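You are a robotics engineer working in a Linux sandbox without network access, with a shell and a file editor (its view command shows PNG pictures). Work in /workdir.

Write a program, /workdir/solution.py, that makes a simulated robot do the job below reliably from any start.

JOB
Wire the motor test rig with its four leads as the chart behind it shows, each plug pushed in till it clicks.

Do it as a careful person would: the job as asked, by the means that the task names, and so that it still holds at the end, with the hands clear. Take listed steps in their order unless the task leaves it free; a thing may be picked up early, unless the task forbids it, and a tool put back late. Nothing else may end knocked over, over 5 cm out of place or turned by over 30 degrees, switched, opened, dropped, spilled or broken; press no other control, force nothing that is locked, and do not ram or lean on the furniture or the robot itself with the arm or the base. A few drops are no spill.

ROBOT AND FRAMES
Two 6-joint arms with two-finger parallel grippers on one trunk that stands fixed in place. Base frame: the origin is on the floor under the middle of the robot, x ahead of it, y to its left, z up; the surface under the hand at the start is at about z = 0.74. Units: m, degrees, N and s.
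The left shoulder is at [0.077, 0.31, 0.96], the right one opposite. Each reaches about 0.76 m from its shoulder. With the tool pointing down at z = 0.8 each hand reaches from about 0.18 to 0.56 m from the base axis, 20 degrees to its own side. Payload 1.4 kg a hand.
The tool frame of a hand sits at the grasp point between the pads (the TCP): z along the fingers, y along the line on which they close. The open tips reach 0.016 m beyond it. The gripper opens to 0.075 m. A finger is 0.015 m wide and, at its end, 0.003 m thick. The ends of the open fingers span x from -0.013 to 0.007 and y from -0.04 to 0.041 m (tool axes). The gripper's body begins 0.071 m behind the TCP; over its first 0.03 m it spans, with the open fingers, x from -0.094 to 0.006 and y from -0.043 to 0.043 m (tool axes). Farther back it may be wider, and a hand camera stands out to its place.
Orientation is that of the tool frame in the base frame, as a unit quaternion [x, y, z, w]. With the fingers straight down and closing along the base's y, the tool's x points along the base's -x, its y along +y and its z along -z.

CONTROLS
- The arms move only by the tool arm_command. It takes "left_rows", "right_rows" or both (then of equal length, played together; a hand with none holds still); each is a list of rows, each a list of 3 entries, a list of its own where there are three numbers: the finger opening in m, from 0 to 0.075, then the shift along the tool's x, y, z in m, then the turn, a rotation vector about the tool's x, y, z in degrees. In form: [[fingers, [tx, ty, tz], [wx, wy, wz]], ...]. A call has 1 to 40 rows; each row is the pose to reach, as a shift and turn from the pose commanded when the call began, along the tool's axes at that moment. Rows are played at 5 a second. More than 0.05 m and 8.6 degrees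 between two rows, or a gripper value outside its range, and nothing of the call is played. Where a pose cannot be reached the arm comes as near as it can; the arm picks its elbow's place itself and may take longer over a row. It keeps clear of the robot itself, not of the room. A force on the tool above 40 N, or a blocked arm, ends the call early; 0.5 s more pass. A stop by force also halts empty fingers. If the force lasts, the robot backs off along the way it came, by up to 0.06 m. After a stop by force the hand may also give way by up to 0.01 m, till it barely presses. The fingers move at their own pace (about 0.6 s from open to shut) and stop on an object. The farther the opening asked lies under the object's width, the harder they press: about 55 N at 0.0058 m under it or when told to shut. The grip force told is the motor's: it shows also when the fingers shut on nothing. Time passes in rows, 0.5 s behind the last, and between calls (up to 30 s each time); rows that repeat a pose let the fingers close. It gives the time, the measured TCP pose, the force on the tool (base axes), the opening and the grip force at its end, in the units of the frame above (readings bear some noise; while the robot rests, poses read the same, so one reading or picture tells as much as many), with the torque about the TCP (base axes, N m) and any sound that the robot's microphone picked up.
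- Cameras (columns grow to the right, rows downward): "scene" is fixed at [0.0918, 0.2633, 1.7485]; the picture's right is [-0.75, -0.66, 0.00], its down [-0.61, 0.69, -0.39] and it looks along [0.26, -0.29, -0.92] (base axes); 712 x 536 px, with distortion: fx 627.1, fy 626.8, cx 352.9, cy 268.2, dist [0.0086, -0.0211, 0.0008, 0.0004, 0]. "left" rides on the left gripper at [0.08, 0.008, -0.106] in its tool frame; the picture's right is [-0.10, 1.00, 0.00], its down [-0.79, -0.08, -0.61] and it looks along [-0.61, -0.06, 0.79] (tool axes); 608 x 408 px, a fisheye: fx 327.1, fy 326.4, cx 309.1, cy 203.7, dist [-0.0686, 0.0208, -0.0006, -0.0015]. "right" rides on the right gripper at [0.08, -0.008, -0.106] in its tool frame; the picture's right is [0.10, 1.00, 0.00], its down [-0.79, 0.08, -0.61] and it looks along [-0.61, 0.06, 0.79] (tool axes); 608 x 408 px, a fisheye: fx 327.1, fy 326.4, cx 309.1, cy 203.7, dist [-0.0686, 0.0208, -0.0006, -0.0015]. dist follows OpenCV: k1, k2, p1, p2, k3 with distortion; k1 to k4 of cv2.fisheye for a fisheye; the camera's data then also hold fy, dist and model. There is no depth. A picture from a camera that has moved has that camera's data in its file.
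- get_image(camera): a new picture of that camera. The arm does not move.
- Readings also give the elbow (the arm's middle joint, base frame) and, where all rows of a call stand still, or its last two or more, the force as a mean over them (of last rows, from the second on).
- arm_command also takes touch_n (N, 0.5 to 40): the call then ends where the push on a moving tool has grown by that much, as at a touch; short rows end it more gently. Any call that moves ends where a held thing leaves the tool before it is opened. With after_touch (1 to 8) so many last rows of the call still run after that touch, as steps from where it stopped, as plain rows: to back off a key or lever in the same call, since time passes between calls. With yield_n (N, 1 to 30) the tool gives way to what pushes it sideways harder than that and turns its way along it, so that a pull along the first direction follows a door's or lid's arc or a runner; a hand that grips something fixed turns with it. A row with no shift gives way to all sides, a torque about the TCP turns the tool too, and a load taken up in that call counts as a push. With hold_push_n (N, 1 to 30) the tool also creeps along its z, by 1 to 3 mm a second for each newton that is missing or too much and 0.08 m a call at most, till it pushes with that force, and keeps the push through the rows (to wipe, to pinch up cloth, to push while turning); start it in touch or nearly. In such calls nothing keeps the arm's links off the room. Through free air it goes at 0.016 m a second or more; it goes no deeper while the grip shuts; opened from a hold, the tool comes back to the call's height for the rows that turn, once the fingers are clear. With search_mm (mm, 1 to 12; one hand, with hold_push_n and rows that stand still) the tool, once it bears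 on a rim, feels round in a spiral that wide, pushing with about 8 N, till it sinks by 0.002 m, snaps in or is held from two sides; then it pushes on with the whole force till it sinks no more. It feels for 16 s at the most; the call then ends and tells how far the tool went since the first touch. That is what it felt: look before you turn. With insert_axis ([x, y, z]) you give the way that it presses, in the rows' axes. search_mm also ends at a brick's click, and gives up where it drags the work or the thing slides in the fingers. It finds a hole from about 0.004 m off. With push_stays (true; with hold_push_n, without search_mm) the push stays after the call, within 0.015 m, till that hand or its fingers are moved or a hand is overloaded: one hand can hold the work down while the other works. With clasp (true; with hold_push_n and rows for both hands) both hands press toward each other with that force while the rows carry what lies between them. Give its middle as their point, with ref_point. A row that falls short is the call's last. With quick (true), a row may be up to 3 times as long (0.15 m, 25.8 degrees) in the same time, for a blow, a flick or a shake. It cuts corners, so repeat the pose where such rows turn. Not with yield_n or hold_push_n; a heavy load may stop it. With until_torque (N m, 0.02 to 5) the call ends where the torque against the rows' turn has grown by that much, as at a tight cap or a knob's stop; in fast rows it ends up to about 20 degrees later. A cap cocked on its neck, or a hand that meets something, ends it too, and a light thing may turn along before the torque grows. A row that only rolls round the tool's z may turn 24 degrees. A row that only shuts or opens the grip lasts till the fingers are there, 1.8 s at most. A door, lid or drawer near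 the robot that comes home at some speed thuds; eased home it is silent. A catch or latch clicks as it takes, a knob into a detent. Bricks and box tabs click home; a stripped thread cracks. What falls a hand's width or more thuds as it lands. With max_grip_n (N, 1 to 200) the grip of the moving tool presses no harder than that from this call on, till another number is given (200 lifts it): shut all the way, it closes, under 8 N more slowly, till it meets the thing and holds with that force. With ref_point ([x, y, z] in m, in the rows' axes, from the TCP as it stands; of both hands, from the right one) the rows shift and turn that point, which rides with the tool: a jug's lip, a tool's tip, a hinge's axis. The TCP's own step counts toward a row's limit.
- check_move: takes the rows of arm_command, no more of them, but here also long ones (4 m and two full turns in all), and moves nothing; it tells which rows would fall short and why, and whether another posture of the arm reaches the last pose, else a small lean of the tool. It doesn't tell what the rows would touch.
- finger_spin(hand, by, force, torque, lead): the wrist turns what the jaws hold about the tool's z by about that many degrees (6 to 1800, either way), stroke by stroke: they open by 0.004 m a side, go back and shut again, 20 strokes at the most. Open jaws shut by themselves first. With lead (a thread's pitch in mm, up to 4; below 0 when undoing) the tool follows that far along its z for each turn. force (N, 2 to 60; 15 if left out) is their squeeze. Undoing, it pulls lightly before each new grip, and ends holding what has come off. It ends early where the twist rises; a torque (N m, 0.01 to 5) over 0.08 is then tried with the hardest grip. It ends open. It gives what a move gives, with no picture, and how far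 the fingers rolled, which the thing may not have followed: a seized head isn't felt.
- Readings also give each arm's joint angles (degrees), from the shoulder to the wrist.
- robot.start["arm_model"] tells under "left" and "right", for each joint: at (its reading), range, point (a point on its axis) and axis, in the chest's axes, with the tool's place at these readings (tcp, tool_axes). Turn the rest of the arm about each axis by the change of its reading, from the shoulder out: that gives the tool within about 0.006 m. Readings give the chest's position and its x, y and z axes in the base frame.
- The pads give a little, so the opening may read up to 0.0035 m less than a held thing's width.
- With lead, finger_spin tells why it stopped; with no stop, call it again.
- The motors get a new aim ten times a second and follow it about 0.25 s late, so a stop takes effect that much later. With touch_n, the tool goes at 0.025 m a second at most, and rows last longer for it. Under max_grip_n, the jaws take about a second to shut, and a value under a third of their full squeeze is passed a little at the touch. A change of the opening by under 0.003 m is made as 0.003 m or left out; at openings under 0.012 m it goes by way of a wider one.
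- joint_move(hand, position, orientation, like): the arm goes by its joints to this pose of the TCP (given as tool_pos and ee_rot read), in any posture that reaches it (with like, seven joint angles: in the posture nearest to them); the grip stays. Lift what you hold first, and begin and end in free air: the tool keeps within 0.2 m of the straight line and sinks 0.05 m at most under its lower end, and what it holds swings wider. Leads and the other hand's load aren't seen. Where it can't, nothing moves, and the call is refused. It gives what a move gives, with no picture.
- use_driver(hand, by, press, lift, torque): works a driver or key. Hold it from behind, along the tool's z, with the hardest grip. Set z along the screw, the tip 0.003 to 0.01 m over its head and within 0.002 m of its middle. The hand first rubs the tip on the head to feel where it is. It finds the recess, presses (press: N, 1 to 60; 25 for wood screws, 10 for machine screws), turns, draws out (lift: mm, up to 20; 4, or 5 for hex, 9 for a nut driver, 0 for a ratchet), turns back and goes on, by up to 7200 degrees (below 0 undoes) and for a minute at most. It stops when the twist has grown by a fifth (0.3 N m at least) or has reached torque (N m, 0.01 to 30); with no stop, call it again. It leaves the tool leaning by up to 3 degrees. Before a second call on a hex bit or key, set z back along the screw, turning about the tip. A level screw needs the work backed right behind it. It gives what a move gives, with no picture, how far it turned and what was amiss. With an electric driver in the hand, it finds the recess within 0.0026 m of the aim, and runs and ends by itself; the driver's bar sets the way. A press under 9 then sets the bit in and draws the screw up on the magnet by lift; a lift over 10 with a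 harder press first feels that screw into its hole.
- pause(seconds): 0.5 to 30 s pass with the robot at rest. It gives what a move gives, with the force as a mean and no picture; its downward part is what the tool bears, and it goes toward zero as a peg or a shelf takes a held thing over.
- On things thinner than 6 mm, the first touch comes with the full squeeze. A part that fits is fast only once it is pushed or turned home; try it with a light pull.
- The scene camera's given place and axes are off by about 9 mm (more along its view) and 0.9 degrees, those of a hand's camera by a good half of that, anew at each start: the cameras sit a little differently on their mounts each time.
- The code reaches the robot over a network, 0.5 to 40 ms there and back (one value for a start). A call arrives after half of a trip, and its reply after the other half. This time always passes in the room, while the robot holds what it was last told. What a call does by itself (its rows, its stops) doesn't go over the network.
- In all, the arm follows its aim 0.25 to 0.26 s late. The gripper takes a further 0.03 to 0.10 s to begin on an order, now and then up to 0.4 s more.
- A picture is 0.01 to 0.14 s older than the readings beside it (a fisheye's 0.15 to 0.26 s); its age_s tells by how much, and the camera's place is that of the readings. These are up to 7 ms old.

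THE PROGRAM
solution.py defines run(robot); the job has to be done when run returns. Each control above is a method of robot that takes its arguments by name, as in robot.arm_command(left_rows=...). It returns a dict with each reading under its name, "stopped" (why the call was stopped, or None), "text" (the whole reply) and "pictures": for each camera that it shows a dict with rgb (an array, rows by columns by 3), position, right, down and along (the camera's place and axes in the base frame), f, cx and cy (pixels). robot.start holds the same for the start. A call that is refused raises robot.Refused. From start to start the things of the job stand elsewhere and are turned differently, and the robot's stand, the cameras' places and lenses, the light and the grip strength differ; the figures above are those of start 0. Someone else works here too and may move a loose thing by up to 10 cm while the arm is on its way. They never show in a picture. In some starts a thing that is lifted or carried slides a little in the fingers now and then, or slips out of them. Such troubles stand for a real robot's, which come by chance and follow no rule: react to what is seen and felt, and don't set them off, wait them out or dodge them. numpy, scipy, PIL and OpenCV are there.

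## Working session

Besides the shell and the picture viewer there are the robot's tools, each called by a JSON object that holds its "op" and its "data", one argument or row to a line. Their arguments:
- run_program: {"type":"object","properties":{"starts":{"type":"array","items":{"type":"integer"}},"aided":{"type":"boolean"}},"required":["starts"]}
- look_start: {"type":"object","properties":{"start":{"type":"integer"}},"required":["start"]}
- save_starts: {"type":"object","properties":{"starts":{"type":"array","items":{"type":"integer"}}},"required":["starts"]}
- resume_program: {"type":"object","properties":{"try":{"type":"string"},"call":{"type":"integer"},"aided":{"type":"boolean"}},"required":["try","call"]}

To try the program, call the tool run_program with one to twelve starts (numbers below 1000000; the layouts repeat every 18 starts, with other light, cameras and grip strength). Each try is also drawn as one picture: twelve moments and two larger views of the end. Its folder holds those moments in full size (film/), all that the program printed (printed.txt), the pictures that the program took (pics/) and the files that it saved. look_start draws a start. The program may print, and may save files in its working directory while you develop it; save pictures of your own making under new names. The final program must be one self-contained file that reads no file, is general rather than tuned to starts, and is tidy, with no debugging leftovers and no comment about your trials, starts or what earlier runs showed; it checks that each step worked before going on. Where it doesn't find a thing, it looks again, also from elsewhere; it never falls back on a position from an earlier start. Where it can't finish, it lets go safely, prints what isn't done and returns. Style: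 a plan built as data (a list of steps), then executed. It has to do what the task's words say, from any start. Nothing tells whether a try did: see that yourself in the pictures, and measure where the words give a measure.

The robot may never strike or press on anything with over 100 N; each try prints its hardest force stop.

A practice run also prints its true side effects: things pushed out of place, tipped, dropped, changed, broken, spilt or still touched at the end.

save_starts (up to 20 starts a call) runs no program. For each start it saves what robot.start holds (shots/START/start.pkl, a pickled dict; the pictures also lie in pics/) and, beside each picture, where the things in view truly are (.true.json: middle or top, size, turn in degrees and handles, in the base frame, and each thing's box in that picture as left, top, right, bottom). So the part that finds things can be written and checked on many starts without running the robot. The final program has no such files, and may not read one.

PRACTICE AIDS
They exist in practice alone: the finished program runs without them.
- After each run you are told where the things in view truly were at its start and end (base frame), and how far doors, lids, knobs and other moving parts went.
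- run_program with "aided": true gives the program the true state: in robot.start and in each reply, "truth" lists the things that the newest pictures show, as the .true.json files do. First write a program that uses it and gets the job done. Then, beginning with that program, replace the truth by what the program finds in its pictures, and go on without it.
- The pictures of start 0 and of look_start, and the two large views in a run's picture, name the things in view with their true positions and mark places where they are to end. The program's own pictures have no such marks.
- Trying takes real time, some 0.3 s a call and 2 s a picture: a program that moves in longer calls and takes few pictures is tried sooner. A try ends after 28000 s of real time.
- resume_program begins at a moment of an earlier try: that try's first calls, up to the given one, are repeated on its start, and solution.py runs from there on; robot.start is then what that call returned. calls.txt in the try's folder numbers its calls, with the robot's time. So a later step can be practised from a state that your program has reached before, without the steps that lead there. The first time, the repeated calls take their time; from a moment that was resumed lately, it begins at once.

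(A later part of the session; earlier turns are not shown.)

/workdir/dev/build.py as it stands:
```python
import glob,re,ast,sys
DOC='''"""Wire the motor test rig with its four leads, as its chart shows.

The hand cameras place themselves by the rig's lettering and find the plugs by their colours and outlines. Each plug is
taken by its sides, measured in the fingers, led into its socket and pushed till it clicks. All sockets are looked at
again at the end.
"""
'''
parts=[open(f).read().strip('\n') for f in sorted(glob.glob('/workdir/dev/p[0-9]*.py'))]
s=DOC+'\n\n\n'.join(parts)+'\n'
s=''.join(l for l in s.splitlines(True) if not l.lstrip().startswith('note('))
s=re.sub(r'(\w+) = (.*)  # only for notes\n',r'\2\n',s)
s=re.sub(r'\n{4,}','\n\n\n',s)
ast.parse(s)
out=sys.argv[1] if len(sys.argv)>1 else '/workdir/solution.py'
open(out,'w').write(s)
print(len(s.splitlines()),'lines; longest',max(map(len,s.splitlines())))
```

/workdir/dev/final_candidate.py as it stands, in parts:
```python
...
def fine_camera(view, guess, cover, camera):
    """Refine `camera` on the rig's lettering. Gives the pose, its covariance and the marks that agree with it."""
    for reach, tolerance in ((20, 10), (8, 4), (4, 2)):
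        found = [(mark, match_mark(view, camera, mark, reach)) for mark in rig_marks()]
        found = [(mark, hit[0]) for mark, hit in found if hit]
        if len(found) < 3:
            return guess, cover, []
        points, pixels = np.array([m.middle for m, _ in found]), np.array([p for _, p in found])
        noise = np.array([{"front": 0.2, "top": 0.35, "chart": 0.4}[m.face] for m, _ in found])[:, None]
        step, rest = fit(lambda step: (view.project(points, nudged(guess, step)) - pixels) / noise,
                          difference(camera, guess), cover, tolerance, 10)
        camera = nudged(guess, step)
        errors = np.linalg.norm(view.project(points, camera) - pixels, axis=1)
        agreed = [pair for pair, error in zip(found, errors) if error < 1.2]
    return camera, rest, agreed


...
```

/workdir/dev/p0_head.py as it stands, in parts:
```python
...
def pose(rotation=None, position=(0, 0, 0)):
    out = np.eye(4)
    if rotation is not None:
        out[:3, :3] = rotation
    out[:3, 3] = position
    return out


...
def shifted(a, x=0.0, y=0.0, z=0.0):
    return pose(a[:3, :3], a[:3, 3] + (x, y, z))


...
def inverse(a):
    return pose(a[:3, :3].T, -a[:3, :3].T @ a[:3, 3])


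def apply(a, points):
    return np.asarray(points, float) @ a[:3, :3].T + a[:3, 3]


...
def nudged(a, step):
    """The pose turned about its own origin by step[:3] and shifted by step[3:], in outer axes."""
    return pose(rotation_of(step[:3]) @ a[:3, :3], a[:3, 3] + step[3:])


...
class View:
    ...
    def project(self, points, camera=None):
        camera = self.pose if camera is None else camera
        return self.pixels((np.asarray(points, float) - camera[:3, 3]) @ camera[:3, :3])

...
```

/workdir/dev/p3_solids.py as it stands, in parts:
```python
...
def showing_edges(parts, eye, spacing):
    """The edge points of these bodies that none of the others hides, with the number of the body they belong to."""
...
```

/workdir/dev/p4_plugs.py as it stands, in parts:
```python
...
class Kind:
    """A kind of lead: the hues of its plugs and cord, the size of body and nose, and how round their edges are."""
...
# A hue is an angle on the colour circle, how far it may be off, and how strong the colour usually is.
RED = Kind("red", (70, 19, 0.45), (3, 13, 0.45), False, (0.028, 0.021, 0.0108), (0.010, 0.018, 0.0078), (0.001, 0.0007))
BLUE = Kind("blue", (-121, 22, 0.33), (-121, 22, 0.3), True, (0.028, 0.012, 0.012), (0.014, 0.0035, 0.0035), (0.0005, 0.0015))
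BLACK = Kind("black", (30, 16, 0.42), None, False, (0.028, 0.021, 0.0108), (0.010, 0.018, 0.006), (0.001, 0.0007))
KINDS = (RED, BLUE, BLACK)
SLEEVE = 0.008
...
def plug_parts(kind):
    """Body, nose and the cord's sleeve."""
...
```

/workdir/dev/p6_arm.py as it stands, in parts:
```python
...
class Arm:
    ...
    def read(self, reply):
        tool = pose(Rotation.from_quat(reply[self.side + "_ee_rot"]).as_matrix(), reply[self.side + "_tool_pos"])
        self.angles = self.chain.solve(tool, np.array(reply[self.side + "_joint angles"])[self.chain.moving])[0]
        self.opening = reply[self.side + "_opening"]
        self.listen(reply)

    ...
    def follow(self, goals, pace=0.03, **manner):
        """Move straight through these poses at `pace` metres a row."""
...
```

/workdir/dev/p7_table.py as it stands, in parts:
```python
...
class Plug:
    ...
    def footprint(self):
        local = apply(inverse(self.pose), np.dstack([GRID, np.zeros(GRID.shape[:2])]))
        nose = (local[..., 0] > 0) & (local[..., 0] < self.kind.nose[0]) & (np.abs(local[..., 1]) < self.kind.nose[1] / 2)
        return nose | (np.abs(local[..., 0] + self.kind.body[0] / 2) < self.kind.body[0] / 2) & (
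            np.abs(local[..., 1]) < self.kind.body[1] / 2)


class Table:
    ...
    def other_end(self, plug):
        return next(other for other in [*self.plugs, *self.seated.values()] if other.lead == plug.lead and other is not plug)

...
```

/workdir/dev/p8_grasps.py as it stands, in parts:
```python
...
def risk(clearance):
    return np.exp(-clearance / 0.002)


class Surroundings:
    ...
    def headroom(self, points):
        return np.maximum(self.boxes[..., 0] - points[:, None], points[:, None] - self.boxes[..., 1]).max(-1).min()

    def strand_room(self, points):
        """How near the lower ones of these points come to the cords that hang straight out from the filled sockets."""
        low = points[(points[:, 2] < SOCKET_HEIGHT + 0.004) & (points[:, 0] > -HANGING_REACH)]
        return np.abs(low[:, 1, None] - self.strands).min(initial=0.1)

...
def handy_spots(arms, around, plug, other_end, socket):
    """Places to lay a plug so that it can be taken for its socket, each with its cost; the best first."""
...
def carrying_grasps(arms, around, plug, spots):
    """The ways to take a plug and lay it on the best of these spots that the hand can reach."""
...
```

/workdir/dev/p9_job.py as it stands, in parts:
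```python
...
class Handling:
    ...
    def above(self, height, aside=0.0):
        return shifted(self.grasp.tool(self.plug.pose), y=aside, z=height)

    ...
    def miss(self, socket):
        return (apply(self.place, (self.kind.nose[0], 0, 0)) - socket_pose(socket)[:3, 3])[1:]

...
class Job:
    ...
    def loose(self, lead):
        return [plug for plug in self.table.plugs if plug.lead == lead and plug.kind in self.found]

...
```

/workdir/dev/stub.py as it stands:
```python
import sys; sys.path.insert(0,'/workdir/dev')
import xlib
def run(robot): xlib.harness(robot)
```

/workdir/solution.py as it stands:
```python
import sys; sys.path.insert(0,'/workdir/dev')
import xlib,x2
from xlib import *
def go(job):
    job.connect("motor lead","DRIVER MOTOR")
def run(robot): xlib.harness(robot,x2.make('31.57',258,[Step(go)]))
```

{"op": "resume_program", "data": {
  "try": "031_start57",
  "call": 258,
  "aided": true
}}

```text
start 57: the program ran to its end; ended at 558 s after 64 calls; force stops 0; side effects: none; picture: runs/036_start57/film.png
truly, at the start (base frame, m): red lead middle [0.359, 0.077, 0.746]; red lead plug middle [0.432, 0.157, 0.745], turned -59.0 degrees; red lead plug middle [0.463, 0.108, 0.746], turned -58.0 degrees; red lead middle [0.363, -0.074, 0.743]; red lead plug middle [0.471, -0.078, 0.745], turned -107.0 degrees; red lead plug middle [0.454, -0.133, 0.745], turned -107.0 degrees; blue lead middle [0.361, 0.041, 0.743]; blue lead plug middle [0.473, 0.052, 0.746], turned -97.0 degrees; blue lead plug middle [0.46, -0.003, 0.746], turned -98.0 degrees; black lead middle [0.374, 0.216, 0.743]; black lead plug middle [0.467, 0.271, 0.745], turned -75.0 degrees; black lead plug middle [0.482, 0.215, 0.745], turned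 -75.0 degrees; orange motor arm middle [0.35, -0.323, 0.771], turned -88.0 degrees; blue motor arm middle [0.415, -0.323, 0.771], turned -89.0 degrees; arm board middle [0.447, -0.325, 0.748], turned -90.0 degrees; orange motor arm middle [0.479, -0.323, 0.771], turned -91.0 degrees
truly, at the end (base frame, m): red lead middle [0.407, 0.252, 0.745]; red lead plug middle [0.511, 0.225, 0.745], turned -120.0 degrees; red lead plug middle [0.485, 0.179, 0.749], turned -118.0 degrees; red lead middle [0.348, -0.114, 0.743]; red lead plug middle [0.456, -0.091, 0.745], turned -93.0 degrees; red lead plug middle [0.448, -0.151, 0.745], turned -94.0 degrees; blue lead middle [0.442, 0.19, 0.743]; blue lead plug middle [0.516, 0.12, 0.746], turned -142.0 degrees; blue lead plug middle [0.512, 0.105, 0.746], turned -134.0 degrees; black lead middle [0.432, -0.091, 0.771]; black lead plug middle [0.527, -0.13, 0.782], turned -90.0 degrees; black lead plug middle [0.527, -0.054, 0.782], turned -90.0 degrees; arm board middle [0.447, -0.325, 0.748], turned -90.0 degrees; blue motor arm middle [0.544, -0.323, 0.771], turned -92.0 degrees; orange motor arm middle [0.479, -0.323, 0.771], turned -91.0 degrees; blue motor arm middle [0.415, -0.323, 0.771], turned -89.0 degrees
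seen in:2 calls 64 t 558 cpu 21 setbacks 0 dabs 2 snaps 1
```

```bash
cd /workdir/dev; grep -v " survey " ../runs/036_start57/notes.txt | cut -c1-170 | head -40
```

```text
34 hanging mot(-16,-159,46) pow(-71,-167,-2) sup(-41,97,-27) sig(-20,22,-41) sig(-18,35,-51) sup(-18,142,-32) pow(-76,-228,-2)
34 grasp motor lead right at(-16,-159,46) H38/-24 op35 as4 enNone c2.87 socket=DRIVER MOTOR
36 lying m10 moved[-12.8  -3.9  -3.9] [ 0.8 -0.5 -1.4] tool[-0.9  0.5  7.4] [-3.7 -3.2 70. ] T[-0.1 -0.2 -0.7] -7 70 sh0.99
38 lying m4 moved[-0.8 -0.5  0.3] [-0. -0.  0.] tool[-0.1  0.4 -0.2] [-0.2 -2.9 13.4] T[-0.1 -0.3 -0.7] -7 70 sh0.94
40 lying m0 moved[-0.  0.  0.] [-0.1  0.1 -0.2] tool[ 0.1  0.  -0.4] [ 0.8 -1.8  9.3] T[-0.2 -0.2 -0.9] -7 70 sh0.93
43 lying m3 moved[ 0.1 -0.2 -0.3] [-0.1  0.1 -0. ] tool[0.4 0.3 0. ] [-1.6  0.8  4.2] T[ 0.7 -0.  -0.9] -8 70 sh0.89
46 lying m0 moved[-0.3  0.1 -0.5] [-0.2  0.1 -0.3] tool[-0.2  0.3  0.5] [-3.4 -1.6 -0.8] T[ 2.5 -0.8  0.8] -12 68 sh0.84
47 grip opening=0.0209
50 held m12 share=0.71 hidden=0 moved[-12.8   0.2   0.3] [ 0.2  0.  -0.4] T[ 0.1 -0.3 -0.8] -0 87
52 dry at[-0.3  0.2  0.1] [-8.4  1.1  1.7]
54 dab at[-0.2  0.4  0.3] [ 0.2  0.3 -2.3] offset[0. 0.] miss[ 0.4 -2.3] m15 T[ 0.2  0.3 -0.5] -1 88
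56 dab at[-0.2  0.1 -0.1] [ 0.3 -0.7 -0.6] offset[0. 0.] miss[-0.7 -0.6] m14 T[ 0.3  0.3 -0.8] -0 88
58 press force=[15, 0, 0] heard= [ 0.  -0.2 -0. ] [-5.6  0.2 -0.2] m14 T[ 0.4  0.2 -1.5] -0 90
   !59  snap
60 press force=[26, 0, 0] heard=snap [ 0.  -0.4 -0.3] [0.2 0.  0.1] m14 T[ 0.2  0.1 -1.3] -0 90
62 press force=[26, 0, 0] heard= [-0.5  0.1  0.1] [ 0.4  0.1 -0.3] m14 T[ 0.4  0.  -1.6] 0 90
```

```bash
cd /workdir/dev; cp stub.py ../solution.py; python build.py /tmp/s.py; awk 'length>120{print}' /tmp/s.py; python -m pyflakes /tmp/s.py 2>&1 | head
```

```text
1952 lines; longest 128
    """How far out along its normal each edge really lies, and how clear it is. `liking` rates inner and outer colours."""
BLUE = Kind("blue", (-121, 22, 0.33), (-121, 22, 0.3), True, (0.028, 0.012, 0.012), (0.014, 0.0035, 0.0035), (0.0005, 0.0015))
    (length, width, height), (nose, nose_width, nose_height), (body_round, nose_round) = kind.body, kind.nose, kind.rounding
            block((-0.002, nose), (-nose_width / 2, nose_width / 2), (-nose_height / 2, nose_height / 2), nose_round), sleeve]
    return points, pixels + normals * offsets[:, None], normals, np.clip(clarity / 8 - 0.3, 0, 1) * np.sqrt(lengths / 2.5)
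    """Refine `place` on the plug's edges: pose, covariance, and the share of the edges that are where they should be."""
    swung = [pose(turn("y", angle), PINCH) @ pose(None, -PINCH) @ taken for angle in (-12, 12, -24, 24, -36, 36, -50, 50)]
    """How far a plug stands out of the socket at `home`: None if the picture doesn't show it, infinite if there is no plug."""
        points, tangents, outline, part = showing_edges(plug_parts(kind), apply(inverse(place), view.pose[:3, 3]), 0.003)
    """The plugs of a kind in this region of a placed picture, about so high up: score, pose and covariance, best first."""
        """Joint angles within their ranges that reach the goal, or else its place rather than its turn; and whether they do."""
    """How far each joint rests from its command: at `centre - band` after turning forward, `centre + band` after back."""
            rows = [[self.grip, shift[:3, 3].tolist(), Rotation.from_matrix(shift[:3, :3]).as_rotvec(degrees=True).tolist()]
        """Draw back and creep forward to the goal, every joint arriving from one side so that it comes to rest exactly."""
        """Note where the plug has been seen. Half hidden it may seem turned end for end; it hasn't if it lies where it did."""
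        nose = (local[..., 0] > 0) & (local[..., 0] < self.kind.nose[0]) & (np.abs(local[..., 1]) < self.kind.nose[1] / 2)
        return next(other for other in [*self.plugs, *self.seated.values()] if other.lead == plug.lead and other is not plug)
# Where a springy cord lets a plug lie still beside the lead's other end: how far aside, how far behind, turned how far away.
    entry: float = None  # how far to the left the fingers come down shut, to brush a cord aside; None if there is no need
    """How much room there is round one plug: to other plugs, to cords that lie or hang, and to all that stands higher."""
        """Where shut fingers can come down between the hanging cords; None if no such cord is in the open fingers' way."""
            return 4 * abs(aside) + np.exp(-self.strand_room(points) / 0.012) + 0.35 * outside + 2 * risk(self.headroom(points))
            grasps += carrying_grasps(arms, around, plug, handy_spots(arms, around, plug, table.other_end(plug), socket))
            arm.follow([shifted(arm.tool, z=max(0, 0.013 - miss[2])), shifted(self.above(0.014), *aim)], pace=0.01, rest=2)
        arm.follow([shifted(arm.tool, z=0.006), shifted(arm.tool, *step, 0.018), shifted(arm.tool, *step, 0.035)], pace=0.012)
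        lowest = min(apply(goal @ self.held, part.corners)[:, 2].min() - part.rounding for part in plug_parts(self.kind))
        """Where a loop from these sockets will hang over a lead, lay the lead's left plug midway between its strands."""
        """Look at every socket that was filled. A plug that stands out is pushed home; one that is gone counts as loose."""
    missing = [(lead, socket) for lead, sockets in CHART.items() for socket in sockets if socket not in job.table.seated]
python3.13: No module named pyflakes
```

```bash
cd /workdir/dev; cat > e.py <<'E'
import glob
files={f:open(f).read() for f in glob.glob('p[0-9]*.py')}
def S(a,b):
    hit=[f for f,s in files.items() if a in s]
    if len(hit)!=1 or files[hit[0]].count(a)!=1: print('FAILED',hit,a[:70]); return
    files[hit[0]]=files[hit[0]].replace(a,b)
S("How far out along its normal each edge really lies, and how clear it is. `liking` rates inner and outer colours.","How far out along its normal each edge lies, and how clear it is. `liking` rates inner and outer colours.")
S('''RED = Kind("red", (70, 19, 0.45), (3, 13, 0.45), False, (0.028, 0.021, 0.0108), (0.010, 0.018, 0.0078), (0.001, 0.0007))
BLUE = Kind("blue", (-121, 22, 0.33), (-121, 22, 0.3), True, (0.028, 0.012, 0.012), (0.014, 0.0035, 0.0035), (0.0005, 0.0015))
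BLACK = Kind("black", (30, 16, 0.42), None, False, (0.028, 0.021, 0.0108), (0.010, 0.018, 0.006), (0.001, 0.0007))
''','''RED = Kind("red", hue=(70, 19, 0.45), cord_hue=(3, 13, 0.45), round=False,
           body=(0.028, 0.021, 0.0108), nose=(0.010, 0.018, 0.0078), rounding=(0.001, 0.0007))
BLUE = Kind("blue", hue=(-121, 22, 0.33), cord_hue=(-121, 22, 0.3), round=True,
            body=(0.028, 0.012, 0.012), nose=(0.014, 0.0035, 0.0035), rounding=(0.0005, 0.0015))
BLACK = Kind("black", hue=(30, 16, 0.42), cord_hue=None, round=False,
             body=(0.028, 0.021, 0.0108), nose=(0.010, 0.018, 0.006), rounding=(0.001, 0.0007))
''')
S("    (length, width, height), (nose, nose_width, nose_height), (body_round, nose_round) = kind.body, kind.nose, kind.rounding\n","    (length, width, height), (nose, nose_width, nose_height) = kind.body, kind.nose\n    body_round, nose_round = kind.rounding\n")
S("(-nose_height / 2, nose_height / 2), nose_round), sleeve]","(-nose_height / 2, nose_height / 2), nose_round),\n            sleeve]")
S("    return points, pixels + normals * offsets[:, None], normals, np.clip(clarity / 8 - 0.3, 0, 1) * np.sqrt(lengths / 2.5)\n","    weights = np.clip(clarity / 8 - 0.3, 0, 1) * np.sqrt(lengths / 2.5)\n    return points, pixels + normals * offsets[:, None], normals, weights\n")
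S("and the share of the edges that are where they should be.","and the share of the edges that agree with it.")
S("@ taken for angle in (-12, 12, -24, 24, -36, 36, -50, 50)]","@ taken\n             for angle in (-12, 12, -24, 24, -36, 36, -50, 50)]")
S("How far a plug stands out of the socket at `home`: None if the picture doesn't show it, infinite if there is no plug.","How far a plug stands out of the socket at `home`: None if that isn't in sight, infinite if there is no plug.")
S("        points, tangents, outline, part = showing_edges(plug_parts(kind), apply(inverse(place), view.pose[:3, 3]), 0.003)\n","        eye = apply(inverse(place), view.pose[:3, 3])\n        points, tangents, outline, part = showing_edges(plug_parts(kind), eye, 0.003)\n")
S("The plugs of a kind in this region of a placed picture, about so high up: score, pose and covariance, best first.","The plugs of a kind in this region of a picture, about so high up: score, pose and covariance, best first.")
S("Joint angles within their ranges that reach the goal, or else its place rather than its turn; and whether they do.","Joint angles in range that reach the goal, or else its place rather than its turn; and whether they do.")
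S("How far each joint rests from its command: at `centre - band` after turning forward, `centre + band` after back.","How far each joint rests from its command: `centre - band` after a turn forward, `centre + band` after one back.")
S('''            rows = [[self.grip, shift[:3, 3].tolist(), Rotation.from_matrix(shift[:3, :3]).as_rotvec(degrees=True).tolist()]
                    for shift in shifts]
''','''            turns = [Rotation.from_matrix(shift[:3, :3]).as_rotvec(degrees=True) for shift in shifts]
            rows = [[self.grip, shift[:3, 3].tolist(), vector.tolist()] for shift, vector in zip(shifts, turns)]
''')
S("`centre - band` after a turn forward, `centre + band` after one back.","`centre - band` after turning forward, else `centre + band`.")
S("every joint arriving from one side so that it comes to rest exactly.","every joint arriving from one side so that it rests exactly.")
S("Note where the plug has been seen. Half hidden it may seem turned end for end; it hasn't if it lies where it did.","Note where the plug is seen. Half hidden it may seem turned end for end; it isn't if it lies where it did.")
S('''        local = apply(inverse(self.pose), np.dstack([GRID, np.zeros(GRID.shape[:2])]))
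        nose = (local[..., 0] > 0) & (local[..., 0] < self.kind.nose[0]) & (np.abs(local[..., 1]) < self.kind.nose[1] / 2)
        return nose | (np.abs(local[..., 0] + self.kind.body[0] / 2) < self.kind.body[0] / 2) & (
            np.abs(local[..., 1]) < self.kind.body[1] / 2)
''','''        local = apply(inverse(self.pose), np.dstack([GRID, np.zeros(GRID.shape[:2])]))
        along, width = local[..., 0], np.where(local[..., 0] > 0, self.kind.nose[1], self.kind.body[1])
        return (along > -self.kind.body[0]) & (along < self.kind.nose[0]) & (np.abs(local[..., 1]) < width / 2)
''')
S("*self.seated.values()] if other.lead == plug.lead and other is not plug)","*self.seated.values()]\n                    if other.lead == plug.lead and other is not plug)")
S("# Where a springy cord lets a plug lie still beside the lead's other end: how far aside, how far behind, turned how far away.","# Where a springy cord lets a plug lie still beside the lead's other end: how far aside, behind and turned away.")
S("# how far to the left the fingers come down shut, to brush a cord aside; None if there is no need","# how far to the left the fingers come down shut, if they have to brush a cord aside")
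S("How much room there is round one plug: to other plugs, to cords that lie or hang, and to all that stands higher.","The room round one plug: to other plugs, to cords that lie or hang, and to all that stands higher.")
S("Where shut fingers can come down between the hanging cords; None if no such cord is in the open fingers' way.","Where shut fingers can come down between the hanging cords; None if none is in the open fingers' way.")
S("            return 4 * abs(aside) + np.exp(-self.strand_room(points) / 0.012) + 0.35 * outside + 2 * risk(self.headroom(points))","            return (4 * abs(aside) + np.exp(-self.strand_room(points) / 0.012) + 0.35 * outside\n                    + 2 * risk(self.headroom(points)))")
S("            grasps += carrying_grasps(arms, around, plug, handy_spots(arms, around, plug, table.other_end(plug), socket))","            spots = handy_spots(arms, around, plug, table.other_end(plug), socket)\n            grasps += carrying_grasps(arms, around, plug, spots)")
S("            arm.follow([shifted(arm.tool, z=max(0, 0.013 - miss[2])), shifted(self.above(0.014), *aim)], pace=0.01, rest=2)","            raised = shifted(arm.tool, z=max(0, 0.013 - miss[2]))\n            arm.follow([raised, shifted(self.above(0.014), *aim)], pace=0.01, rest=2)")
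S("        arm.follow([shifted(arm.tool, z=0.006), shifted(arm.tool, *step, 0.018), shifted(arm.tool, *step, 0.035)], pace=0.012)","        way = [(0, 0, 0.006), (*step, 0.018), (*step, 0.035)]\n        arm.follow([shifted(arm.tool, *shift) for shift in way], pace=0.012)")
S("        lowest = min(apply(goal @ self.held, part.corners)[:, 2].min() - part.rounding for part in plug_parts(self.kind))","        place = goal @ self.held\n        lowest = min(apply(place, part.corners)[:, 2].min() - part.rounding for part in plug_parts(self.kind))")
S("Where a loop from these sockets will hang over a lead, lay the lead's left plug midway between its strands.","Where a loop from these sockets will hang over a lead, lay the lead's left plug between its strands.")
S("Look at every socket that was filled. A plug that stands out is pushed home; one that is gone counts as loose.","Look at every filled socket. A plug that stands out is pushed home; one that is gone counts as loose.")
S('''    missing = [(lead, socket) for lead, sockets in CHART.items() for socket in sockets if socket not in job.table.seated]
''','''    missing = [(lead, socket) for lead in CHART for socket in CHART[lead] if socket not in job.table.seated]
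''')
S("        step, rest = fit(lambda step: (view.project(points, nudged(guess, step)) - pixels) / noise,\n                          difference","        step, rest = fit(lambda step: (view.project(points, nudged(guess, step)) - pixels) / noise,\n                         difference")
for f,s in files.items(): open(f,'w').write(s)
E
python e.py; python build.py /tmp/s.py; awk 'length>120{print}' /tmp/s.py; python - <<'E'
import ast,re
s=open('/tmp/s.py').read(); t=ast.parse(s)
names=[n.name for n in ast.walk(t) if isinstance(n,(ast.FunctionDef,ast.ClassDef))]+[x.id for n in t.body if isinstance(n,ast.Assign) for tt in n.targets for x in ast.walk(tt) if isinstance(x,ast.Name)]+[a.asname or a.name for n in t.body if isinstance(n,(ast.Import,ast.ImportFrom)) for a in n.names]
print([n for n in set(names) if len(re.findall(r'\b'+n+r'\b',s))<2])
E
cat ../solution.py
```

```text
1965 lines; longest 120
[]
import sys; sys.path.insert(0,'/workdir/dev')
import xlib
def run(robot): xlib.harness(robot)
```

{"op": "run_program", "data": {
  "starts": [72,109,110,93,76,78,80,83,84,88,86,89],
  "aided": true
}}

```text
start 72: the program ran to its end; ended at 613 s after 349 calls; force stops 0; side effects: none; picture: runs/037_start72/film.png
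truly, at the start (base frame, m): red lead middle [0.333, 0.035, 0.743]; red lead plug middle [0.436, 0.068, 0.745], turned -87.0 degrees; red lead plug middle [0.438, 0.01, 0.745], turned -87.0 degrees; red lead middle [0.285, -0.237, 0.743]; red lead plug middle [0.392, -0.221, 0.745], turned -97.0 degrees; red lead plug middle [0.385, -0.279, 0.745], turned -97.0 degrees; blue lead middle [0.269, -0.138, 0.743]; blue lead plug middle [0.37, -0.094, 0.746], turned -82.0 degrees; blue lead plug middle [0.379, -0.152, 0.746], turned -82.0 degrees; black lead middle [0.272, 0.209, 0.743]; black lead plug middle [0.38, 0.202, 0.745], turned -110.0 degrees; black lead plug middle [0.361, 0.147, 0.745], turned -109.0 degrees; arm board middle [0.397, -0.425, 0.748], turned -90.0 degrees; orange motor arm middle [0.3, -0.423, 0.771], turned -88.0 degrees; blue motor arm middle [0.365, -0.423, 0.771], turned -89.0 degrees; orange motor arm middle [0.429, -0.423, 0.771], turned -91.0 degrees
truly, at the end (base frame, m): red lead middle [0.377, 0.118, 0.768]; red lead plug middle [0.477, 0.185, 0.782], turned -90.0 degrees; red lead plug middle [0.477, 0.051, 0.782], turned -90.0 degrees; red lead middle [0.375, -0.052, 0.771]; red lead plug middle [0.477, 0.001, 0.782], turned -90.0 degrees; red lead plug middle [0.477, -0.104, 0.782], turned -90.0 degrees; blue lead middle [0.38, 0.03, 0.768]; blue lead plug middle [0.479, 0.11, 0.782], turned -90.0 degrees; blue lead plug middle [0.479, -0.054, 0.782], turned -90.0 degrees; black lead middle [0.374, -0.19, 0.77]; black lead plug middle [0.477, -0.154, 0.782], turned -91.0 degrees; black lead plug middle [0.477, -0.23, 0.782], turned -91.0 degrees; orange motor arm middle [0.3, -0.423, 0.771], turned -88.0 degrees; blue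 motor arm middle [0.365, -0.423, 0.771], turned -89.0 degrees; orange motor arm middle [0.429, -0.423, 0.771], turned -91.0 degrees; arm board middle [0.397, -0.425, 0.748], turned -90.0 degrees
Setback: the plug has swung round in the fingers
All eight plugs have clicked home.
seen in:8 calls 349 t 613 cpu 48 setbacks 1 dabs 21 snaps 8

start 109: the program ran to its end; ended at 583 s after 311 calls; force stops 0; side effects: none; picture: runs/037_start109/film.png
truly, at the start (base frame, m): red lead middle [0.337, -0.01, 0.746]; red lead plug middle [0.44, -0.012, 0.745], turned -106.0 degrees; red lead plug middle [0.438, -0.037, 0.745], turned -91.0 degrees; red lead middle [0.3, -0.347, 0.743]; red lead plug middle [0.388, -0.292, 0.745], turned -67.0 degrees; red lead plug middle [0.411, -0.345, 0.745], turned -67.0 degrees; blue lead middle [0.317, -0.149, 0.743]; blue lead plug middle [0.427, -0.15, 0.746], turned -105.0 degrees; blue lead plug middle [0.412, -0.206, 0.746], turned -105.0 degrees; black lead middle [0.327, 0.06, 0.746]; black lead plug middle [0.408, 0.127, 0.745], turned -65.0 degrees; black lead plug middle [0.423, 0.101, 0.746], turned -53.0 degrees; arm board middle [0.397, -0.475, 0.748], turned -90.0 degrees; orange motor arm middle [0.3, -0.473, 0.771], turned -88.0 degrees; blue motor arm middle [0.365, -0.473, 0.771], turned -89.0 degrees; orange motor arm middle [0.429, -0.473, 0.771], turned -91.0 degrees
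truly, at the end (base frame, m): red lead middle [0.377, 0.068, 0.768]; red lead plug middle [0.477, 0.135, 0.782], turned -90.0 degrees; red lead plug middle [0.477, 0.001, 0.782], turned -90.0 degrees; red lead middle [0.376, -0.092, 0.771]; red lead plug middle [0.477, -0.049, 0.782], turned -90.0 degrees; red lead plug middle [0.477, -0.154, 0.782], turned -90.0 degrees; blue lead middle [0.379, -0.02, 0.769]; blue lead plug middle [0.479, 0.06, 0.782], turned -90.0 degrees; blue lead plug middle [0.479, -0.104, 0.782], turned -90.0 degrees; black lead middle [0.374, -0.242, 0.77]; black lead plug middle [0.477, -0.204, 0.782], turned -90.0 degrees; black lead plug middle [0.477, -0.28, 0.782], turned -90.0 degrees; orange motor arm middle [0.3, -0.473, 0.771], turned -88.0 degrees; blue motor arm middle [0.365, -0.473, 0.771], turned -89.0 degrees; arm board middle [0.397, -0.475, 0.748], turned -90.0 degrees; orange motor arm middle [0.429, -0.473, 0.771], turned -91.0 degrees
Setback: something keeps the fingers from getting down beside the plug
All eight plugs have clicked home.
seen in:8 calls 311 t 583 cpu 38 setbacks 1 dabs 18 snaps 8

start 110: the program ran to its end; ended at 528 s after 293 calls; force stops 0; side effects: none; picture: runs/037_start110/film.png
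truly, at the start (base frame, m): red lead middle [0.271, 0.01, 0.743]; red lead plug middle [0.379, 0.015, 0.745], turned -102.0 degrees; red lead plug middle [0.368, -0.037, 0.745], turned -100.0 degrees; red lead middle [0.25, -0.212, 0.743]; red lead plug middle [0.356, -0.23, 0.745], turned -115.0 degrees; red lead plug middle [0.331, -0.283, 0.745], turned -115.0 degrees; blue lead middle [0.29, -0.077, 0.743]; blue lead plug middle [0.397, -0.107, 0.746], turned -119.0 degrees; blue lead plug middle [0.366, -0.156, 0.746], turned -122.0 degrees; black lead middle [0.315, 0.134, 0.743]; black lead plug middle [0.42, 0.159, 0.745], turned -92.0 degrees; black lead plug middle [0.418, 0.101, 0.745], turned -92.0 degrees; arm board middle [0.397, -0.475, 0.748], turned -90.0 degrees; orange motor arm middle [0.3, -0.473, 0.771], turned -88.0 degrees; blue motor arm middle [0.365, -0.473, 0.771], turned -89.0 degrees; orange motor arm middle [0.429, -0.473, 0.771], turned -91.0 degrees
truly, at the end (base frame, m): red lead middle [0.377, 0.068, 0.768]; red lead plug middle [0.477, 0.135, 0.782], turned -90.0 degrees; red lead plug middle [0.477, 0.001, 0.782], turned -90.0 degrees; red lead middle [0.375, -0.102, 0.771]; red lead plug middle [0.477, -0.049, 0.782], turned -90.0 degrees; red lead plug middle [0.477, -0.154, 0.782], turned -90.0 degrees; blue lead middle [0.379, -0.02, 0.769]; blue lead plug middle [0.479, 0.06, 0.782], turned -90.0 degrees; blue lead plug middle [0.479, -0.104, 0.782], turned -90.0 degrees; black lead middle [0.374, -0.242, 0.77]; black lead plug middle [0.477, -0.204, 0.782], turned -90.0 degrees; black lead plug middle [0.477, -0.28, 0.782], turned -90.0 degrees; orange motor arm middle [0.3, -0.473, 0.771], turned -88.0 degrees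; blue motor arm middle [0.365, -0.473, 0.771], turned -89.0 degrees; arm board middle [0.397, -0.475, 0.748], turned -90.0 degrees; orange motor arm middle [0.429, -0.473, 0.771], turned -91.0 degrees
All eight plugs have clicked home.
seen in:8 calls 293 t 528 cpu 36 setbacks 0 dabs 15 snaps 8

start 93: the program ran to its end; ended at 622 s after 338 calls; force stops 0; side effects: none; picture: runs/037_start93/film.png
truly, at the start (base frame, m): red lead middle [0.359, 0.077, 0.746]; red lead plug middle [0.432, 0.157, 0.745], turned -59.0 degrees; red lead plug middle [0.463, 0.108, 0.746], turned -58.0 degrees; red lead middle [0.363, -0.074, 0.743]; red lead plug middle [0.471, -0.078, 0.745], turned -107.0 degrees; red lead plug middle [0.454, -0.133, 0.745], turned -107.0 degrees; blue lead middle [0.361, 0.041, 0.743]; blue lead plug middle [0.473, 0.052, 0.746], turned -97.0 degrees; blue lead plug middle [0.46, -0.003, 0.746], turned -98.0 degrees; black lead middle [0.374, 0.216, 0.743]; black lead plug middle [0.467, 0.271, 0.745], turned -75.0 degrees; black lead plug middle [0.482, 0.215, 0.745], turned -75.0 degrees; orange motor arm middle [0.35, -0.323, 0.771], turned -88.0 degrees; blue motor arm middle [0.415, -0.323, 0.771], turned -89.0 degrees; arm board middle [0.447, -0.325, 0.748], turned -90.0 degrees; orange motor arm middle [0.479, -0.323, 0.771], turned -91.0 degrees
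truly, at the end (base frame, m): red lead middle [0.427, 0.218, 0.769]; red lead plug middle [0.527, 0.285, 0.782], turned -90.0 degrees; red lead plug middle [0.527, 0.151, 0.782], turned -91.0 degrees; red lead middle [0.425, 0.048, 0.772]; red lead plug middle [0.527, 0.101, 0.782], turned -89.0 degrees; red lead plug middle [0.527, -0.004, 0.782], turned -90.0 degrees; blue lead middle [0.429, 0.13, 0.77]; blue lead plug middle [0.529, 0.21, 0.782], turned -90.0 degrees; blue lead plug middle [0.529, 0.046, 0.782], turned -90.0 degrees; black lead middle [0.424, -0.092, 0.77]; black lead plug middle [0.527, -0.054, 0.782], turned -90.0 degrees; black lead plug middle [0.527, -0.13, 0.782], turned -90.0 degrees; orange motor arm middle [0.35, -0.323, 0.771], turned -88.0 degrees; blue motor arm middle [0.415, -0.323, 0.771], turned -89.0 degrees; orange motor arm middle [0.479, -0.323, 0.771], turned -91.0 degrees; arm board middle [0.447, -0.325, 0.748], turned -90.0 degrees
All eight plugs have clicked home.
seen in:8 calls 338 t 622 cpu 39 setbacks 0 dabs 24 snaps 8

start 76: the program ran to its end; ended at 590 s after 334 calls; force stops 0; side effects: none; picture: runs/037_start76/film.png
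truly, at the start (base frame, m): red lead middle [0.269, 0.047, 0.743]; red lead plug middle [0.376, 0.066, 0.745], turned -95.0 degrees; red lead plug middle [0.37, 0.008, 0.745], turned -95.0 degrees; red lead middle [0.283, -0.194, 0.745]; red lead plug middle [0.388, -0.194, 0.746], turned -105.0 degrees; red lead plug middle [0.383, -0.228, 0.745], turned -94.0 degrees; blue lead middle [0.308, -0.118, 0.743]; blue lead plug middle [0.398, -0.051, 0.746], turned -66.0 degrees; blue lead plug middle [0.417, -0.105, 0.746], turned -70.0 degrees; black lead middle [0.271, 0.2, 0.743]; black lead plug middle [0.379, 0.209, 0.745], turned -100.0 degrees; black lead plug middle [0.368, 0.152, 0.745], turned -100.0 degrees; arm board middle [0.397, -0.425, 0.748], turned -90.0 degrees; orange motor arm middle [0.3, -0.423, 0.771], turned -88.0 degrees; blue motor arm middle [0.365, -0.423, 0.771], turned -89.0 degrees; orange motor arm middle [0.429, -0.423, 0.771], turned -91.0 degrees
truly, at the end (base frame, m): red lead middle [0.377, 0.118, 0.769]; red lead plug middle [0.477, 0.185, 0.782], turned -90.0 degrees; red lead plug middle [0.477, 0.051, 0.782], turned -90.0 degrees; red lead middle [0.375, -0.052, 0.771]; red lead plug middle [0.477, 0.001, 0.782], turned -90.0 degrees; red lead plug middle [0.477, -0.104, 0.782], turned -90.0 degrees; blue lead middle [0.379, 0.03, 0.769]; blue lead plug middle [0.479, 0.11, 0.782], turned -90.0 degrees; blue lead plug middle [0.479, -0.054, 0.782], turned -90.0 degrees; black lead middle [0.374, -0.191, 0.77]; black lead plug middle [0.477, -0.154, 0.782], turned -90.0 degrees; black lead plug middle [0.477, -0.23, 0.782], turned -90.0 degrees; orange motor arm middle [0.3, -0.423, 0.771], turned -88.0 degrees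; blue motor arm middle [0.365, -0.423, 0.771], turned -89.0 degrees; orange motor arm middle [0.429, -0.423, 0.771], turned -91.0 degrees; arm board middle [0.397, -0.425, 0.748], turned -90.0 degrees
All eight plugs have clicked home.
seen in:8 calls 334 t 590 cpu 36 setbacks 0 dabs 35 snaps 8

start 78: the program ran to its end; ended at 601 s after 332 calls; force stops 0; side effects: none; picture: runs/037_start78/film.png
truly, at the start (base frame, m): red lead middle [0.317, 0.033, 0.743]; red lead plug middle [0.421, 0.064, 0.745], turned -89.0 degrees; red lead plug middle [0.422, 0.006, 0.745], turned -89.0 degrees; red lead middle [0.315, -0.234, 0.743]; red lead plug middle [0.422, -0.217, 0.745], turned -96.0 degrees; red lead plug middle [0.416, -0.275, 0.745], turned -96.0 degrees; blue lead middle [0.292, -0.096, 0.743]; blue lead plug middle [0.402, -0.08, 0.746], turned -97.0 degrees; blue lead plug middle [0.395, -0.138, 0.746], turned -97.0 degrees; black lead middle [0.296, 0.121, 0.743]; black lead plug middle [0.383, 0.187, 0.745], turned -69.0 degrees; black lead plug middle [0.404, 0.133, 0.745], turned -68.0 degrees; arm board middle [0.397, -0.425, 0.748], turned -90.0 degrees; orange motor arm middle [0.3, -0.423, 0.771], turned -88.0 degrees; blue motor arm middle [0.365, -0.423, 0.771], turned -89.0 degrees; orange motor arm middle [0.429, -0.423, 0.771], turned -91.0 degrees
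truly, at the end (base frame, m): red lead middle [0.377, 0.118, 0.768]; red lead plug middle [0.477, 0.185, 0.782], turned -90.0 degrees; red lead plug middle [0.477, 0.051, 0.782], turned -90.0 degrees; red lead middle [0.375, -0.051, 0.771]; red lead plug middle [0.477, 0.001, 0.782], turned -90.0 degrees; red lead plug middle [0.477, -0.104, 0.782], turned -90.0 degrees; blue lead middle [0.38, 0.03, 0.769]; blue lead plug middle [0.479, 0.11, 0.782], turned -90.0 degrees; blue lead plug middle [0.479, -0.054, 0.782], turned -90.0 degrees; black lead middle [0.374, -0.192, 0.77]; black lead plug middle [0.477, -0.154, 0.782], turned -90.0 degrees; black lead plug middle [0.477, -0.23, 0.782], turned -90.0 degrees; orange motor arm middle [0.3, -0.423, 0.771], turned -88.0 degrees; blue motor arm middle [0.365, -0.423, 0.771], turned -89.0 degrees; orange motor arm middle [0.429, -0.423, 0.771], turned -91.0 degrees; arm board middle [0.397, -0.425, 0.748], turned -90.0 degrees
All eight plugs have clicked home.
seen in:8 calls 332 t 601 cpu 36 setbacks 0 dabs 24 snaps 8

start 80: the program ran to its end; ended at 554 s after 307 calls; force stops 0; side effects: none; picture: runs/037_start80/film.png
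truly, at the start (base frame, m): red lead middle [0.272, -0.02, 0.743]; red lead plug middle [0.364, 0.035, 0.745], turned -76.0 degrees; red lead plug middle [0.381, -0.02, 0.745], turned -74.0 degrees; red lead middle [0.244, -0.191, 0.743]; red lead plug middle [0.349, -0.164, 0.745], turned -91.0 degrees; red lead plug middle [0.348, -0.222, 0.745], turned -91.0 degrees; blue lead middle [0.264, -0.101, 0.743]; blue lead plug middle [0.366, -0.077, 0.746], turned -94.0 degrees; blue lead plug middle [0.374, -0.125, 0.746], turned -88.0 degrees; black lead middle [0.291, 0.144, 0.743]; black lead plug middle [0.399, 0.15, 0.745], turned -103.0 degrees; black lead plug middle [0.387, 0.094, 0.745], turned -102.0 degrees; arm board middle [0.397, -0.425, 0.748], turned -90.0 degrees; orange motor arm middle [0.3, -0.423, 0.771], turned -88.0 degrees; blue motor arm middle [0.365, -0.423, 0.771], turned -89.0 degrees; orange motor arm middle [0.429, -0.423, 0.771], turned -91.0 degrees
truly, at the end (base frame, m): red lead middle [0.377, 0.118, 0.768]; red lead plug middle [0.477, 0.185, 0.782], turned -90.0 degrees; red lead plug middle [0.477, 0.051, 0.782], turned -90.0 degrees; red lead middle [0.375, -0.052, 0.771]; red lead plug middle [0.477, 0.001, 0.782], turned -90.0 degrees; red lead plug middle [0.477, -0.104, 0.782], turned -90.0 degrees; blue lead middle [0.379, 0.03, 0.769]; blue lead plug middle [0.479, 0.11, 0.782], turned -90.0 degrees; blue lead plug middle [0.479, -0.054, 0.782], turned -90.0 degrees; black lead middle [0.374, -0.192, 0.77]; black lead plug middle [0.477, -0.154, 0.782], turned -90.0 degrees; black lead plug middle [0.477, -0.23, 0.782], turned -90.0 degrees; orange motor arm middle [0.3, -0.423, 0.771], turned -88.0 degrees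; blue motor arm middle [0.365, -0.423, 0.771], turned -89.0 degrees; orange motor arm middle [0.429, -0.423, 0.771], turned -91.0 degrees; arm board middle [0.397, -0.425, 0.748], turned -90.0 degrees
All eight plugs have clicked home.
seen in:8 calls 307 t 554 cpu 40 setbacks 0 dabs 17 snaps 8

start 83: the program ran to its end; ended at 532 s after 292 calls; force stops 0; side effects: none; picture: runs/037_start83/film.png
truly, at the start (base frame, m): red lead middle [0.308, 0.076, 0.743]; red lead plug middle [0.418, 0.061, 0.745], turned -119.0 degrees; red lead plug middle [0.39, 0.01, 0.745], turned -119.0 degrees; red lead middle [0.299, -0.231, 0.743]; red lead plug middle [0.407, -0.237, 0.745], turned -109.0 degrees; red lead plug middle [0.389, -0.292, 0.745], turned -109.0 degrees; blue lead middle [0.292, -0.078, 0.743]; blue lead plug middle [0.395, -0.037, 0.746], turned -83.0 degrees; blue lead plug middle [0.402, -0.094, 0.746], turned -83.0 degrees; black lead middle [0.24, 0.156, 0.743]; black lead plug middle [0.347, 0.175, 0.745], turned -96.0 degrees; black lead plug middle [0.341, 0.117, 0.745], turned -96.0 degrees; arm board middle [0.397, -0.425, 0.748], turned -90.0 degrees; orange motor arm middle [0.3, -0.423, 0.771], turned -88.0 degrees; blue motor arm middle [0.365, -0.423, 0.771], turned -89.0 degrees; orange motor arm middle [0.429, -0.423, 0.771], turned -91.0 degrees
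truly, at the end (base frame, m): red lead middle [0.377, 0.112, 0.77]; red lead plug middle [0.477, 0.185, 0.782], turned -89.0 degrees; red lead plug middle [0.477, 0.051, 0.782], turned -90.0 degrees; red lead middle [0.375, -0.052, 0.769]; red lead plug middle [0.477, 0.001, 0.782], turned -90.0 degrees; red lead plug middle [0.477, -0.104, 0.782], turned -90.0 degrees; blue lead middle [0.379, 0.03, 0.77]; blue lead plug middle [0.479, 0.11, 0.782], turned -90.0 degrees; blue lead plug middle [0.479, -0.054, 0.782], turned -90.0 degrees; black lead middle [0.374, -0.192, 0.77]; black lead plug middle [0.477, -0.154, 0.782], turned -90.0 degrees; black lead plug middle [0.477, -0.23, 0.782], turned -90.0 degrees; orange motor arm middle [0.3, -0.423, 0.771], turned -88.0 degrees; blue motor arm middle [0.365, -0.423, 0.771], turned -89.0 degrees; orange motor arm middle [0.429, -0.423, 0.771], turned -91.0 degrees; arm board middle [0.397, -0.425, 0.748], turned -90.0 degrees
All eight plugs have clicked home.
seen in:8 calls 292 t 532 cpu 34 setbacks 0 dabs 20 snaps 8

start 84: the program ran to its end; ended at 521 s after 291 calls; force stops 0; side effects: none; picture: runs/037_start84/film.png
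truly, at the start (base frame, m): red lead middle [0.304, -0.005, 0.743]; red lead plug middle [0.397, 0.048, 0.745], turned -75.0 degrees; red lead plug middle [0.411, -0.004, 0.745], turned -74.0 degrees; red lead middle [0.263, -0.217, 0.743]; red lead plug middle [0.369, -0.194, 0.745], turned -93.0 degrees; red lead plug middle [0.366, -0.251, 0.745], turned -93.0 degrees; blue lead middle [0.333, -0.088, 0.743]; blue lead plug middle [0.438, -0.052, 0.746], turned -81.0 degrees; blue lead plug middle [0.441, -0.109, 0.746], turned -88.0 degrees; black lead middle [0.302, 0.156, 0.743]; black lead plug middle [0.408, 0.176, 0.745], turned -95.0 degrees; black lead plug middle [0.403, 0.118, 0.745], turned -95.0 degrees; arm board middle [0.397, -0.425, 0.748], turned -90.0 degrees; orange motor arm middle [0.3, -0.423, 0.771], turned -88.0 degrees; blue motor arm middle [0.365, -0.423, 0.771], turned -89.0 degrees; orange motor arm middle [0.429, -0.423, 0.771], turned -91.0 degrees
truly, at the end (base frame, m): red lead middle [0.377, 0.118, 0.768]; red lead plug middle [0.477, 0.185, 0.782], turned -90.0 degrees; red lead plug middle [0.477, 0.051, 0.782], turned -90.0 degrees; red lead middle [0.375, -0.052, 0.771]; red lead plug middle [0.477, 0.001, 0.782], turned -90.0 degrees; red lead plug middle [0.477, -0.104, 0.782], turned -90.0 degrees; blue lead middle [0.379, 0.03, 0.77]; blue lead plug middle [0.479, 0.11, 0.782], turned -90.0 degrees; blue lead plug middle [0.479, -0.054, 0.782], turned -90.0 degrees; black lead middle [0.374, -0.191, 0.771]; black lead plug middle [0.477, -0.154, 0.782], turned -90.0 degrees; black lead plug middle [0.477, -0.23, 0.782], turned -91.0 degrees; orange motor arm middle [0.3, -0.423, 0.771], turned -88.0 degrees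; blue motor arm middle [0.365, -0.423, 0.771], turned -89.0 degrees; orange motor arm middle [0.429, -0.423, 0.771], turned -91.0 degrees; arm board middle [0.397, -0.425, 0.748], turned -90.0 degrees
All eight plugs have clicked home.
seen in:8 calls 291 t 521 cpu 38 setbacks 0 dabs 19 snaps 8

start 88: the program ran to its end; ended at 629 s after 330 calls; force stops 0; side effects: none; picture: runs/037_start88/film.png
truly, at the start (base frame, m): red lead middle [0.352, 0.115, 0.743]; red lead plug middle [0.457, 0.144, 0.745], turned -91.0 degrees; red lead plug middle [0.456, 0.086, 0.745], turned -90.0 degrees; red lead middle [0.307, -0.072, 0.745]; red lead plug middle [0.415, -0.081, 0.746], turned -110.0 degrees; red lead plug middle [0.393, -0.138, 0.745], turned -112.0 degrees; blue lead middle [0.337, -0.043, 0.743]; blue lead plug middle [0.421, 0.03, 0.746], turned -64.0 degrees; blue lead plug middle [0.446, -0.022, 0.746], turned -64.0 degrees; black lead middle [0.376, 0.265, 0.743]; black lead plug middle [0.479, 0.301, 0.745], turned -87.0 degrees; black lead plug middle [0.482, 0.243, 0.745], turned -86.0 degrees; orange motor arm middle [0.35, -0.323, 0.771], turned -88.0 degrees; arm board middle [0.447, -0.325, 0.748], turned -90.0 degrees; blue motor arm middle [0.415, -0.323, 0.771], turned -89.0 degrees; orange motor arm middle [0.479, -0.323, 0.771], turned -91.0 degrees
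truly, at the end (base frame, m): red lead middle [0.433, 0.195, 0.769]; red lead plug middle [0.527, 0.285, 0.782], turned -89.0 degrees; red lead plug middle [0.527, 0.151, 0.782], turned -90.0 degrees; red lead middle [0.425, 0.048, 0.771]; red lead plug middle [0.527, 0.101, 0.782], turned -90.0 degrees; red lead plug middle [0.527, -0.004, 0.782], turned -90.0 degrees; blue lead middle [0.44, 0.152, 0.767]; blue lead plug middle [0.529, 0.046, 0.782], turned -91.0 degrees; blue lead plug middle [0.529, 0.21, 0.782], turned -90.0 degrees; black lead middle [0.424, -0.093, 0.77]; black lead plug middle [0.527, -0.054, 0.782], turned -90.0 degrees; black lead plug middle [0.527, -0.13, 0.782], turned -89.0 degrees; orange motor arm middle [0.35, -0.323, 0.771], turned -88.0 degrees; blue motor arm middle [0.415, -0.323, 0.771], turned -89.0 degrees; orange motor arm middle [0.479, -0.323, 0.771], turned -91.0 degrees; arm board middle [0.447, -0.325, 0.748], turned -90.0 degrees
Setback: the fingers don't hold the plug as they should
All eight plugs have clicked home.
seen in:8 calls 330 t 629 cpu 52 setbacks 1 dabs 14 snaps 8

start 86: the program ran to its end; ended at 553 s after 303 calls; force stops 0; side effects: none; picture: runs/037_start86/film.png
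truly, at the start (base frame, m): red lead middle [0.305, 0.035, 0.743]; red lead plug middle [0.411, 0.058, 0.745], turned -93.0 degrees; red lead plug middle [0.408, 0.0, 0.745], turned -93.0 degrees; red lead middle [0.285, -0.252, 0.743]; red lead plug middle [0.354, -0.169, 0.745], turned -55.0 degrees; red lead plug middle [0.387, -0.216, 0.745], turned -55.0 degrees; blue lead middle [0.319, -0.124, 0.743]; blue lead plug middle [0.419, -0.077, 0.746], turned -80.0 degrees; blue lead plug middle [0.429, -0.134, 0.746], turned -80.0 degrees; black lead middle [0.328, 0.19, 0.743]; black lead plug middle [0.428, 0.23, 0.745], turned -84.0 degrees; black lead plug middle [0.434, 0.173, 0.745], turned -84.0 degrees; orange motor arm middle [0.3, -0.423, 0.771], turned -88.0 degrees; arm board middle [0.397, -0.425, 0.748], turned -90.0 degrees; blue motor arm middle [0.365, -0.423, 0.771], turned -89.0 degrees; orange motor arm middle [0.429, -0.423, 0.771], turned -91.0 degrees
truly, at the end (base frame, m): red lead middle [0.377, 0.117, 0.769]; red lead plug middle [0.477, 0.185, 0.782], turned -89.0 degrees; red lead plug middle [0.477, 0.051, 0.782], turned -90.0 degrees; red lead middle [0.375, -0.053, 0.77]; red lead plug middle [0.477, 0.001, 0.782], turned -90.0 degrees; red lead plug middle [0.477, -0.104, 0.782], turned -90.0 degrees; blue lead middle [0.379, 0.03, 0.769]; blue lead plug middle [0.479, 0.11, 0.782], turned -90.0 degrees; blue lead plug middle [0.479, -0.054, 0.782], turned -90.0 degrees; black lead middle [0.374, -0.192, 0.77]; black lead plug middle [0.477, -0.154, 0.782], turned -90.0 degrees; black lead plug middle [0.477, -0.23, 0.782], turned -90.0 degrees; orange motor arm middle [0.3, -0.423, 0.771], turned -88.0 degrees; blue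 motor arm middle [0.365, -0.423, 0.771], turned -89.0 degrees; orange motor arm middle [0.429, -0.423, 0.771], turned -91.0 degrees; arm board middle [0.397, -0.425, 0.748], turned -90.0 degrees
All eight plugs have clicked home.
seen in:8 calls 303 t 553 cpu 42 setbacks 0 dabs 17 snaps 8

start 89: the program ran to its end; ended at 658 s after 381 calls; force stops 1, the hardest at 40 N; side effects: none; picture: runs/037_start89/film.png
truly, at the start (base frame, m): red lead middle [0.294, -0.001, 0.743]; red lead plug middle [0.396, 0.034, 0.745], turned -87.0 degrees; red lead plug middle [0.4, -0.024, 0.745], turned -87.0 degrees; red lead middle [0.311, -0.227, 0.743]; red lead plug middle [0.402, -0.168, 0.745], turned -72.0 degrees; red lead plug middle [0.419, -0.223, 0.745], turned -72.0 degrees; blue lead middle [0.31, -0.093, 0.743]; blue lead plug middle [0.417, -0.063, 0.746], turned -89.0 degrees; blue lead plug middle [0.418, -0.121, 0.746], turned -89.0 degrees; black lead middle [0.287, 0.224, 0.743]; black lead plug middle [0.395, 0.219, 0.745], turned -108.0 degrees; black lead plug middle [0.376, 0.164, 0.745], turned -108.0 degrees; arm board middle [0.397, -0.425, 0.748], turned -90.0 degrees; orange motor arm middle [0.3, -0.423, 0.771], turned -88.0 degrees; blue motor arm middle [0.365, -0.423, 0.771], turned -89.0 degrees; orange motor arm middle [0.429, -0.423, 0.771], turned -91.0 degrees
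truly, at the end (base frame, m): red lead middle [0.377, 0.118, 0.769]; red lead plug middle [0.477, 0.185, 0.782], turned -90.0 degrees; red lead plug middle [0.477, 0.051, 0.782], turned -91.0 degrees; red lead middle [0.375, -0.052, 0.771]; red lead plug middle [0.477, 0.001, 0.782], turned -90.0 degrees; red lead plug middle [0.477, -0.104, 0.782], turned -90.0 degrees; blue lead middle [0.379, 0.03, 0.77]; blue lead plug middle [0.479, 0.11, 0.782], turned -90.0 degrees; blue lead plug middle [0.479, -0.054, 0.782], turned -90.0 degrees; black lead middle [0.374, -0.192, 0.77]; black lead plug middle [0.477, -0.154, 0.782], turned -90.0 degrees; black lead plug middle [0.477, -0.23, 0.782], turned -90.0 degrees; orange motor arm middle [0.3, -0.423, 0.771], turned -88.0 degrees; blue motor arm middle [0.365, -0.423, 0.771], turned -89.0 degrees; orange motor arm middle [0.429, -0.423, 0.771], turned -91.0 degrees; arm board middle [0.397, -0.425, 0.748], turned -90.0 degrees
All eight plugs have clicked home.
seen in:8 calls 381 t 658 cpu 43 setbacks 0 dabs 29 snaps 8
```

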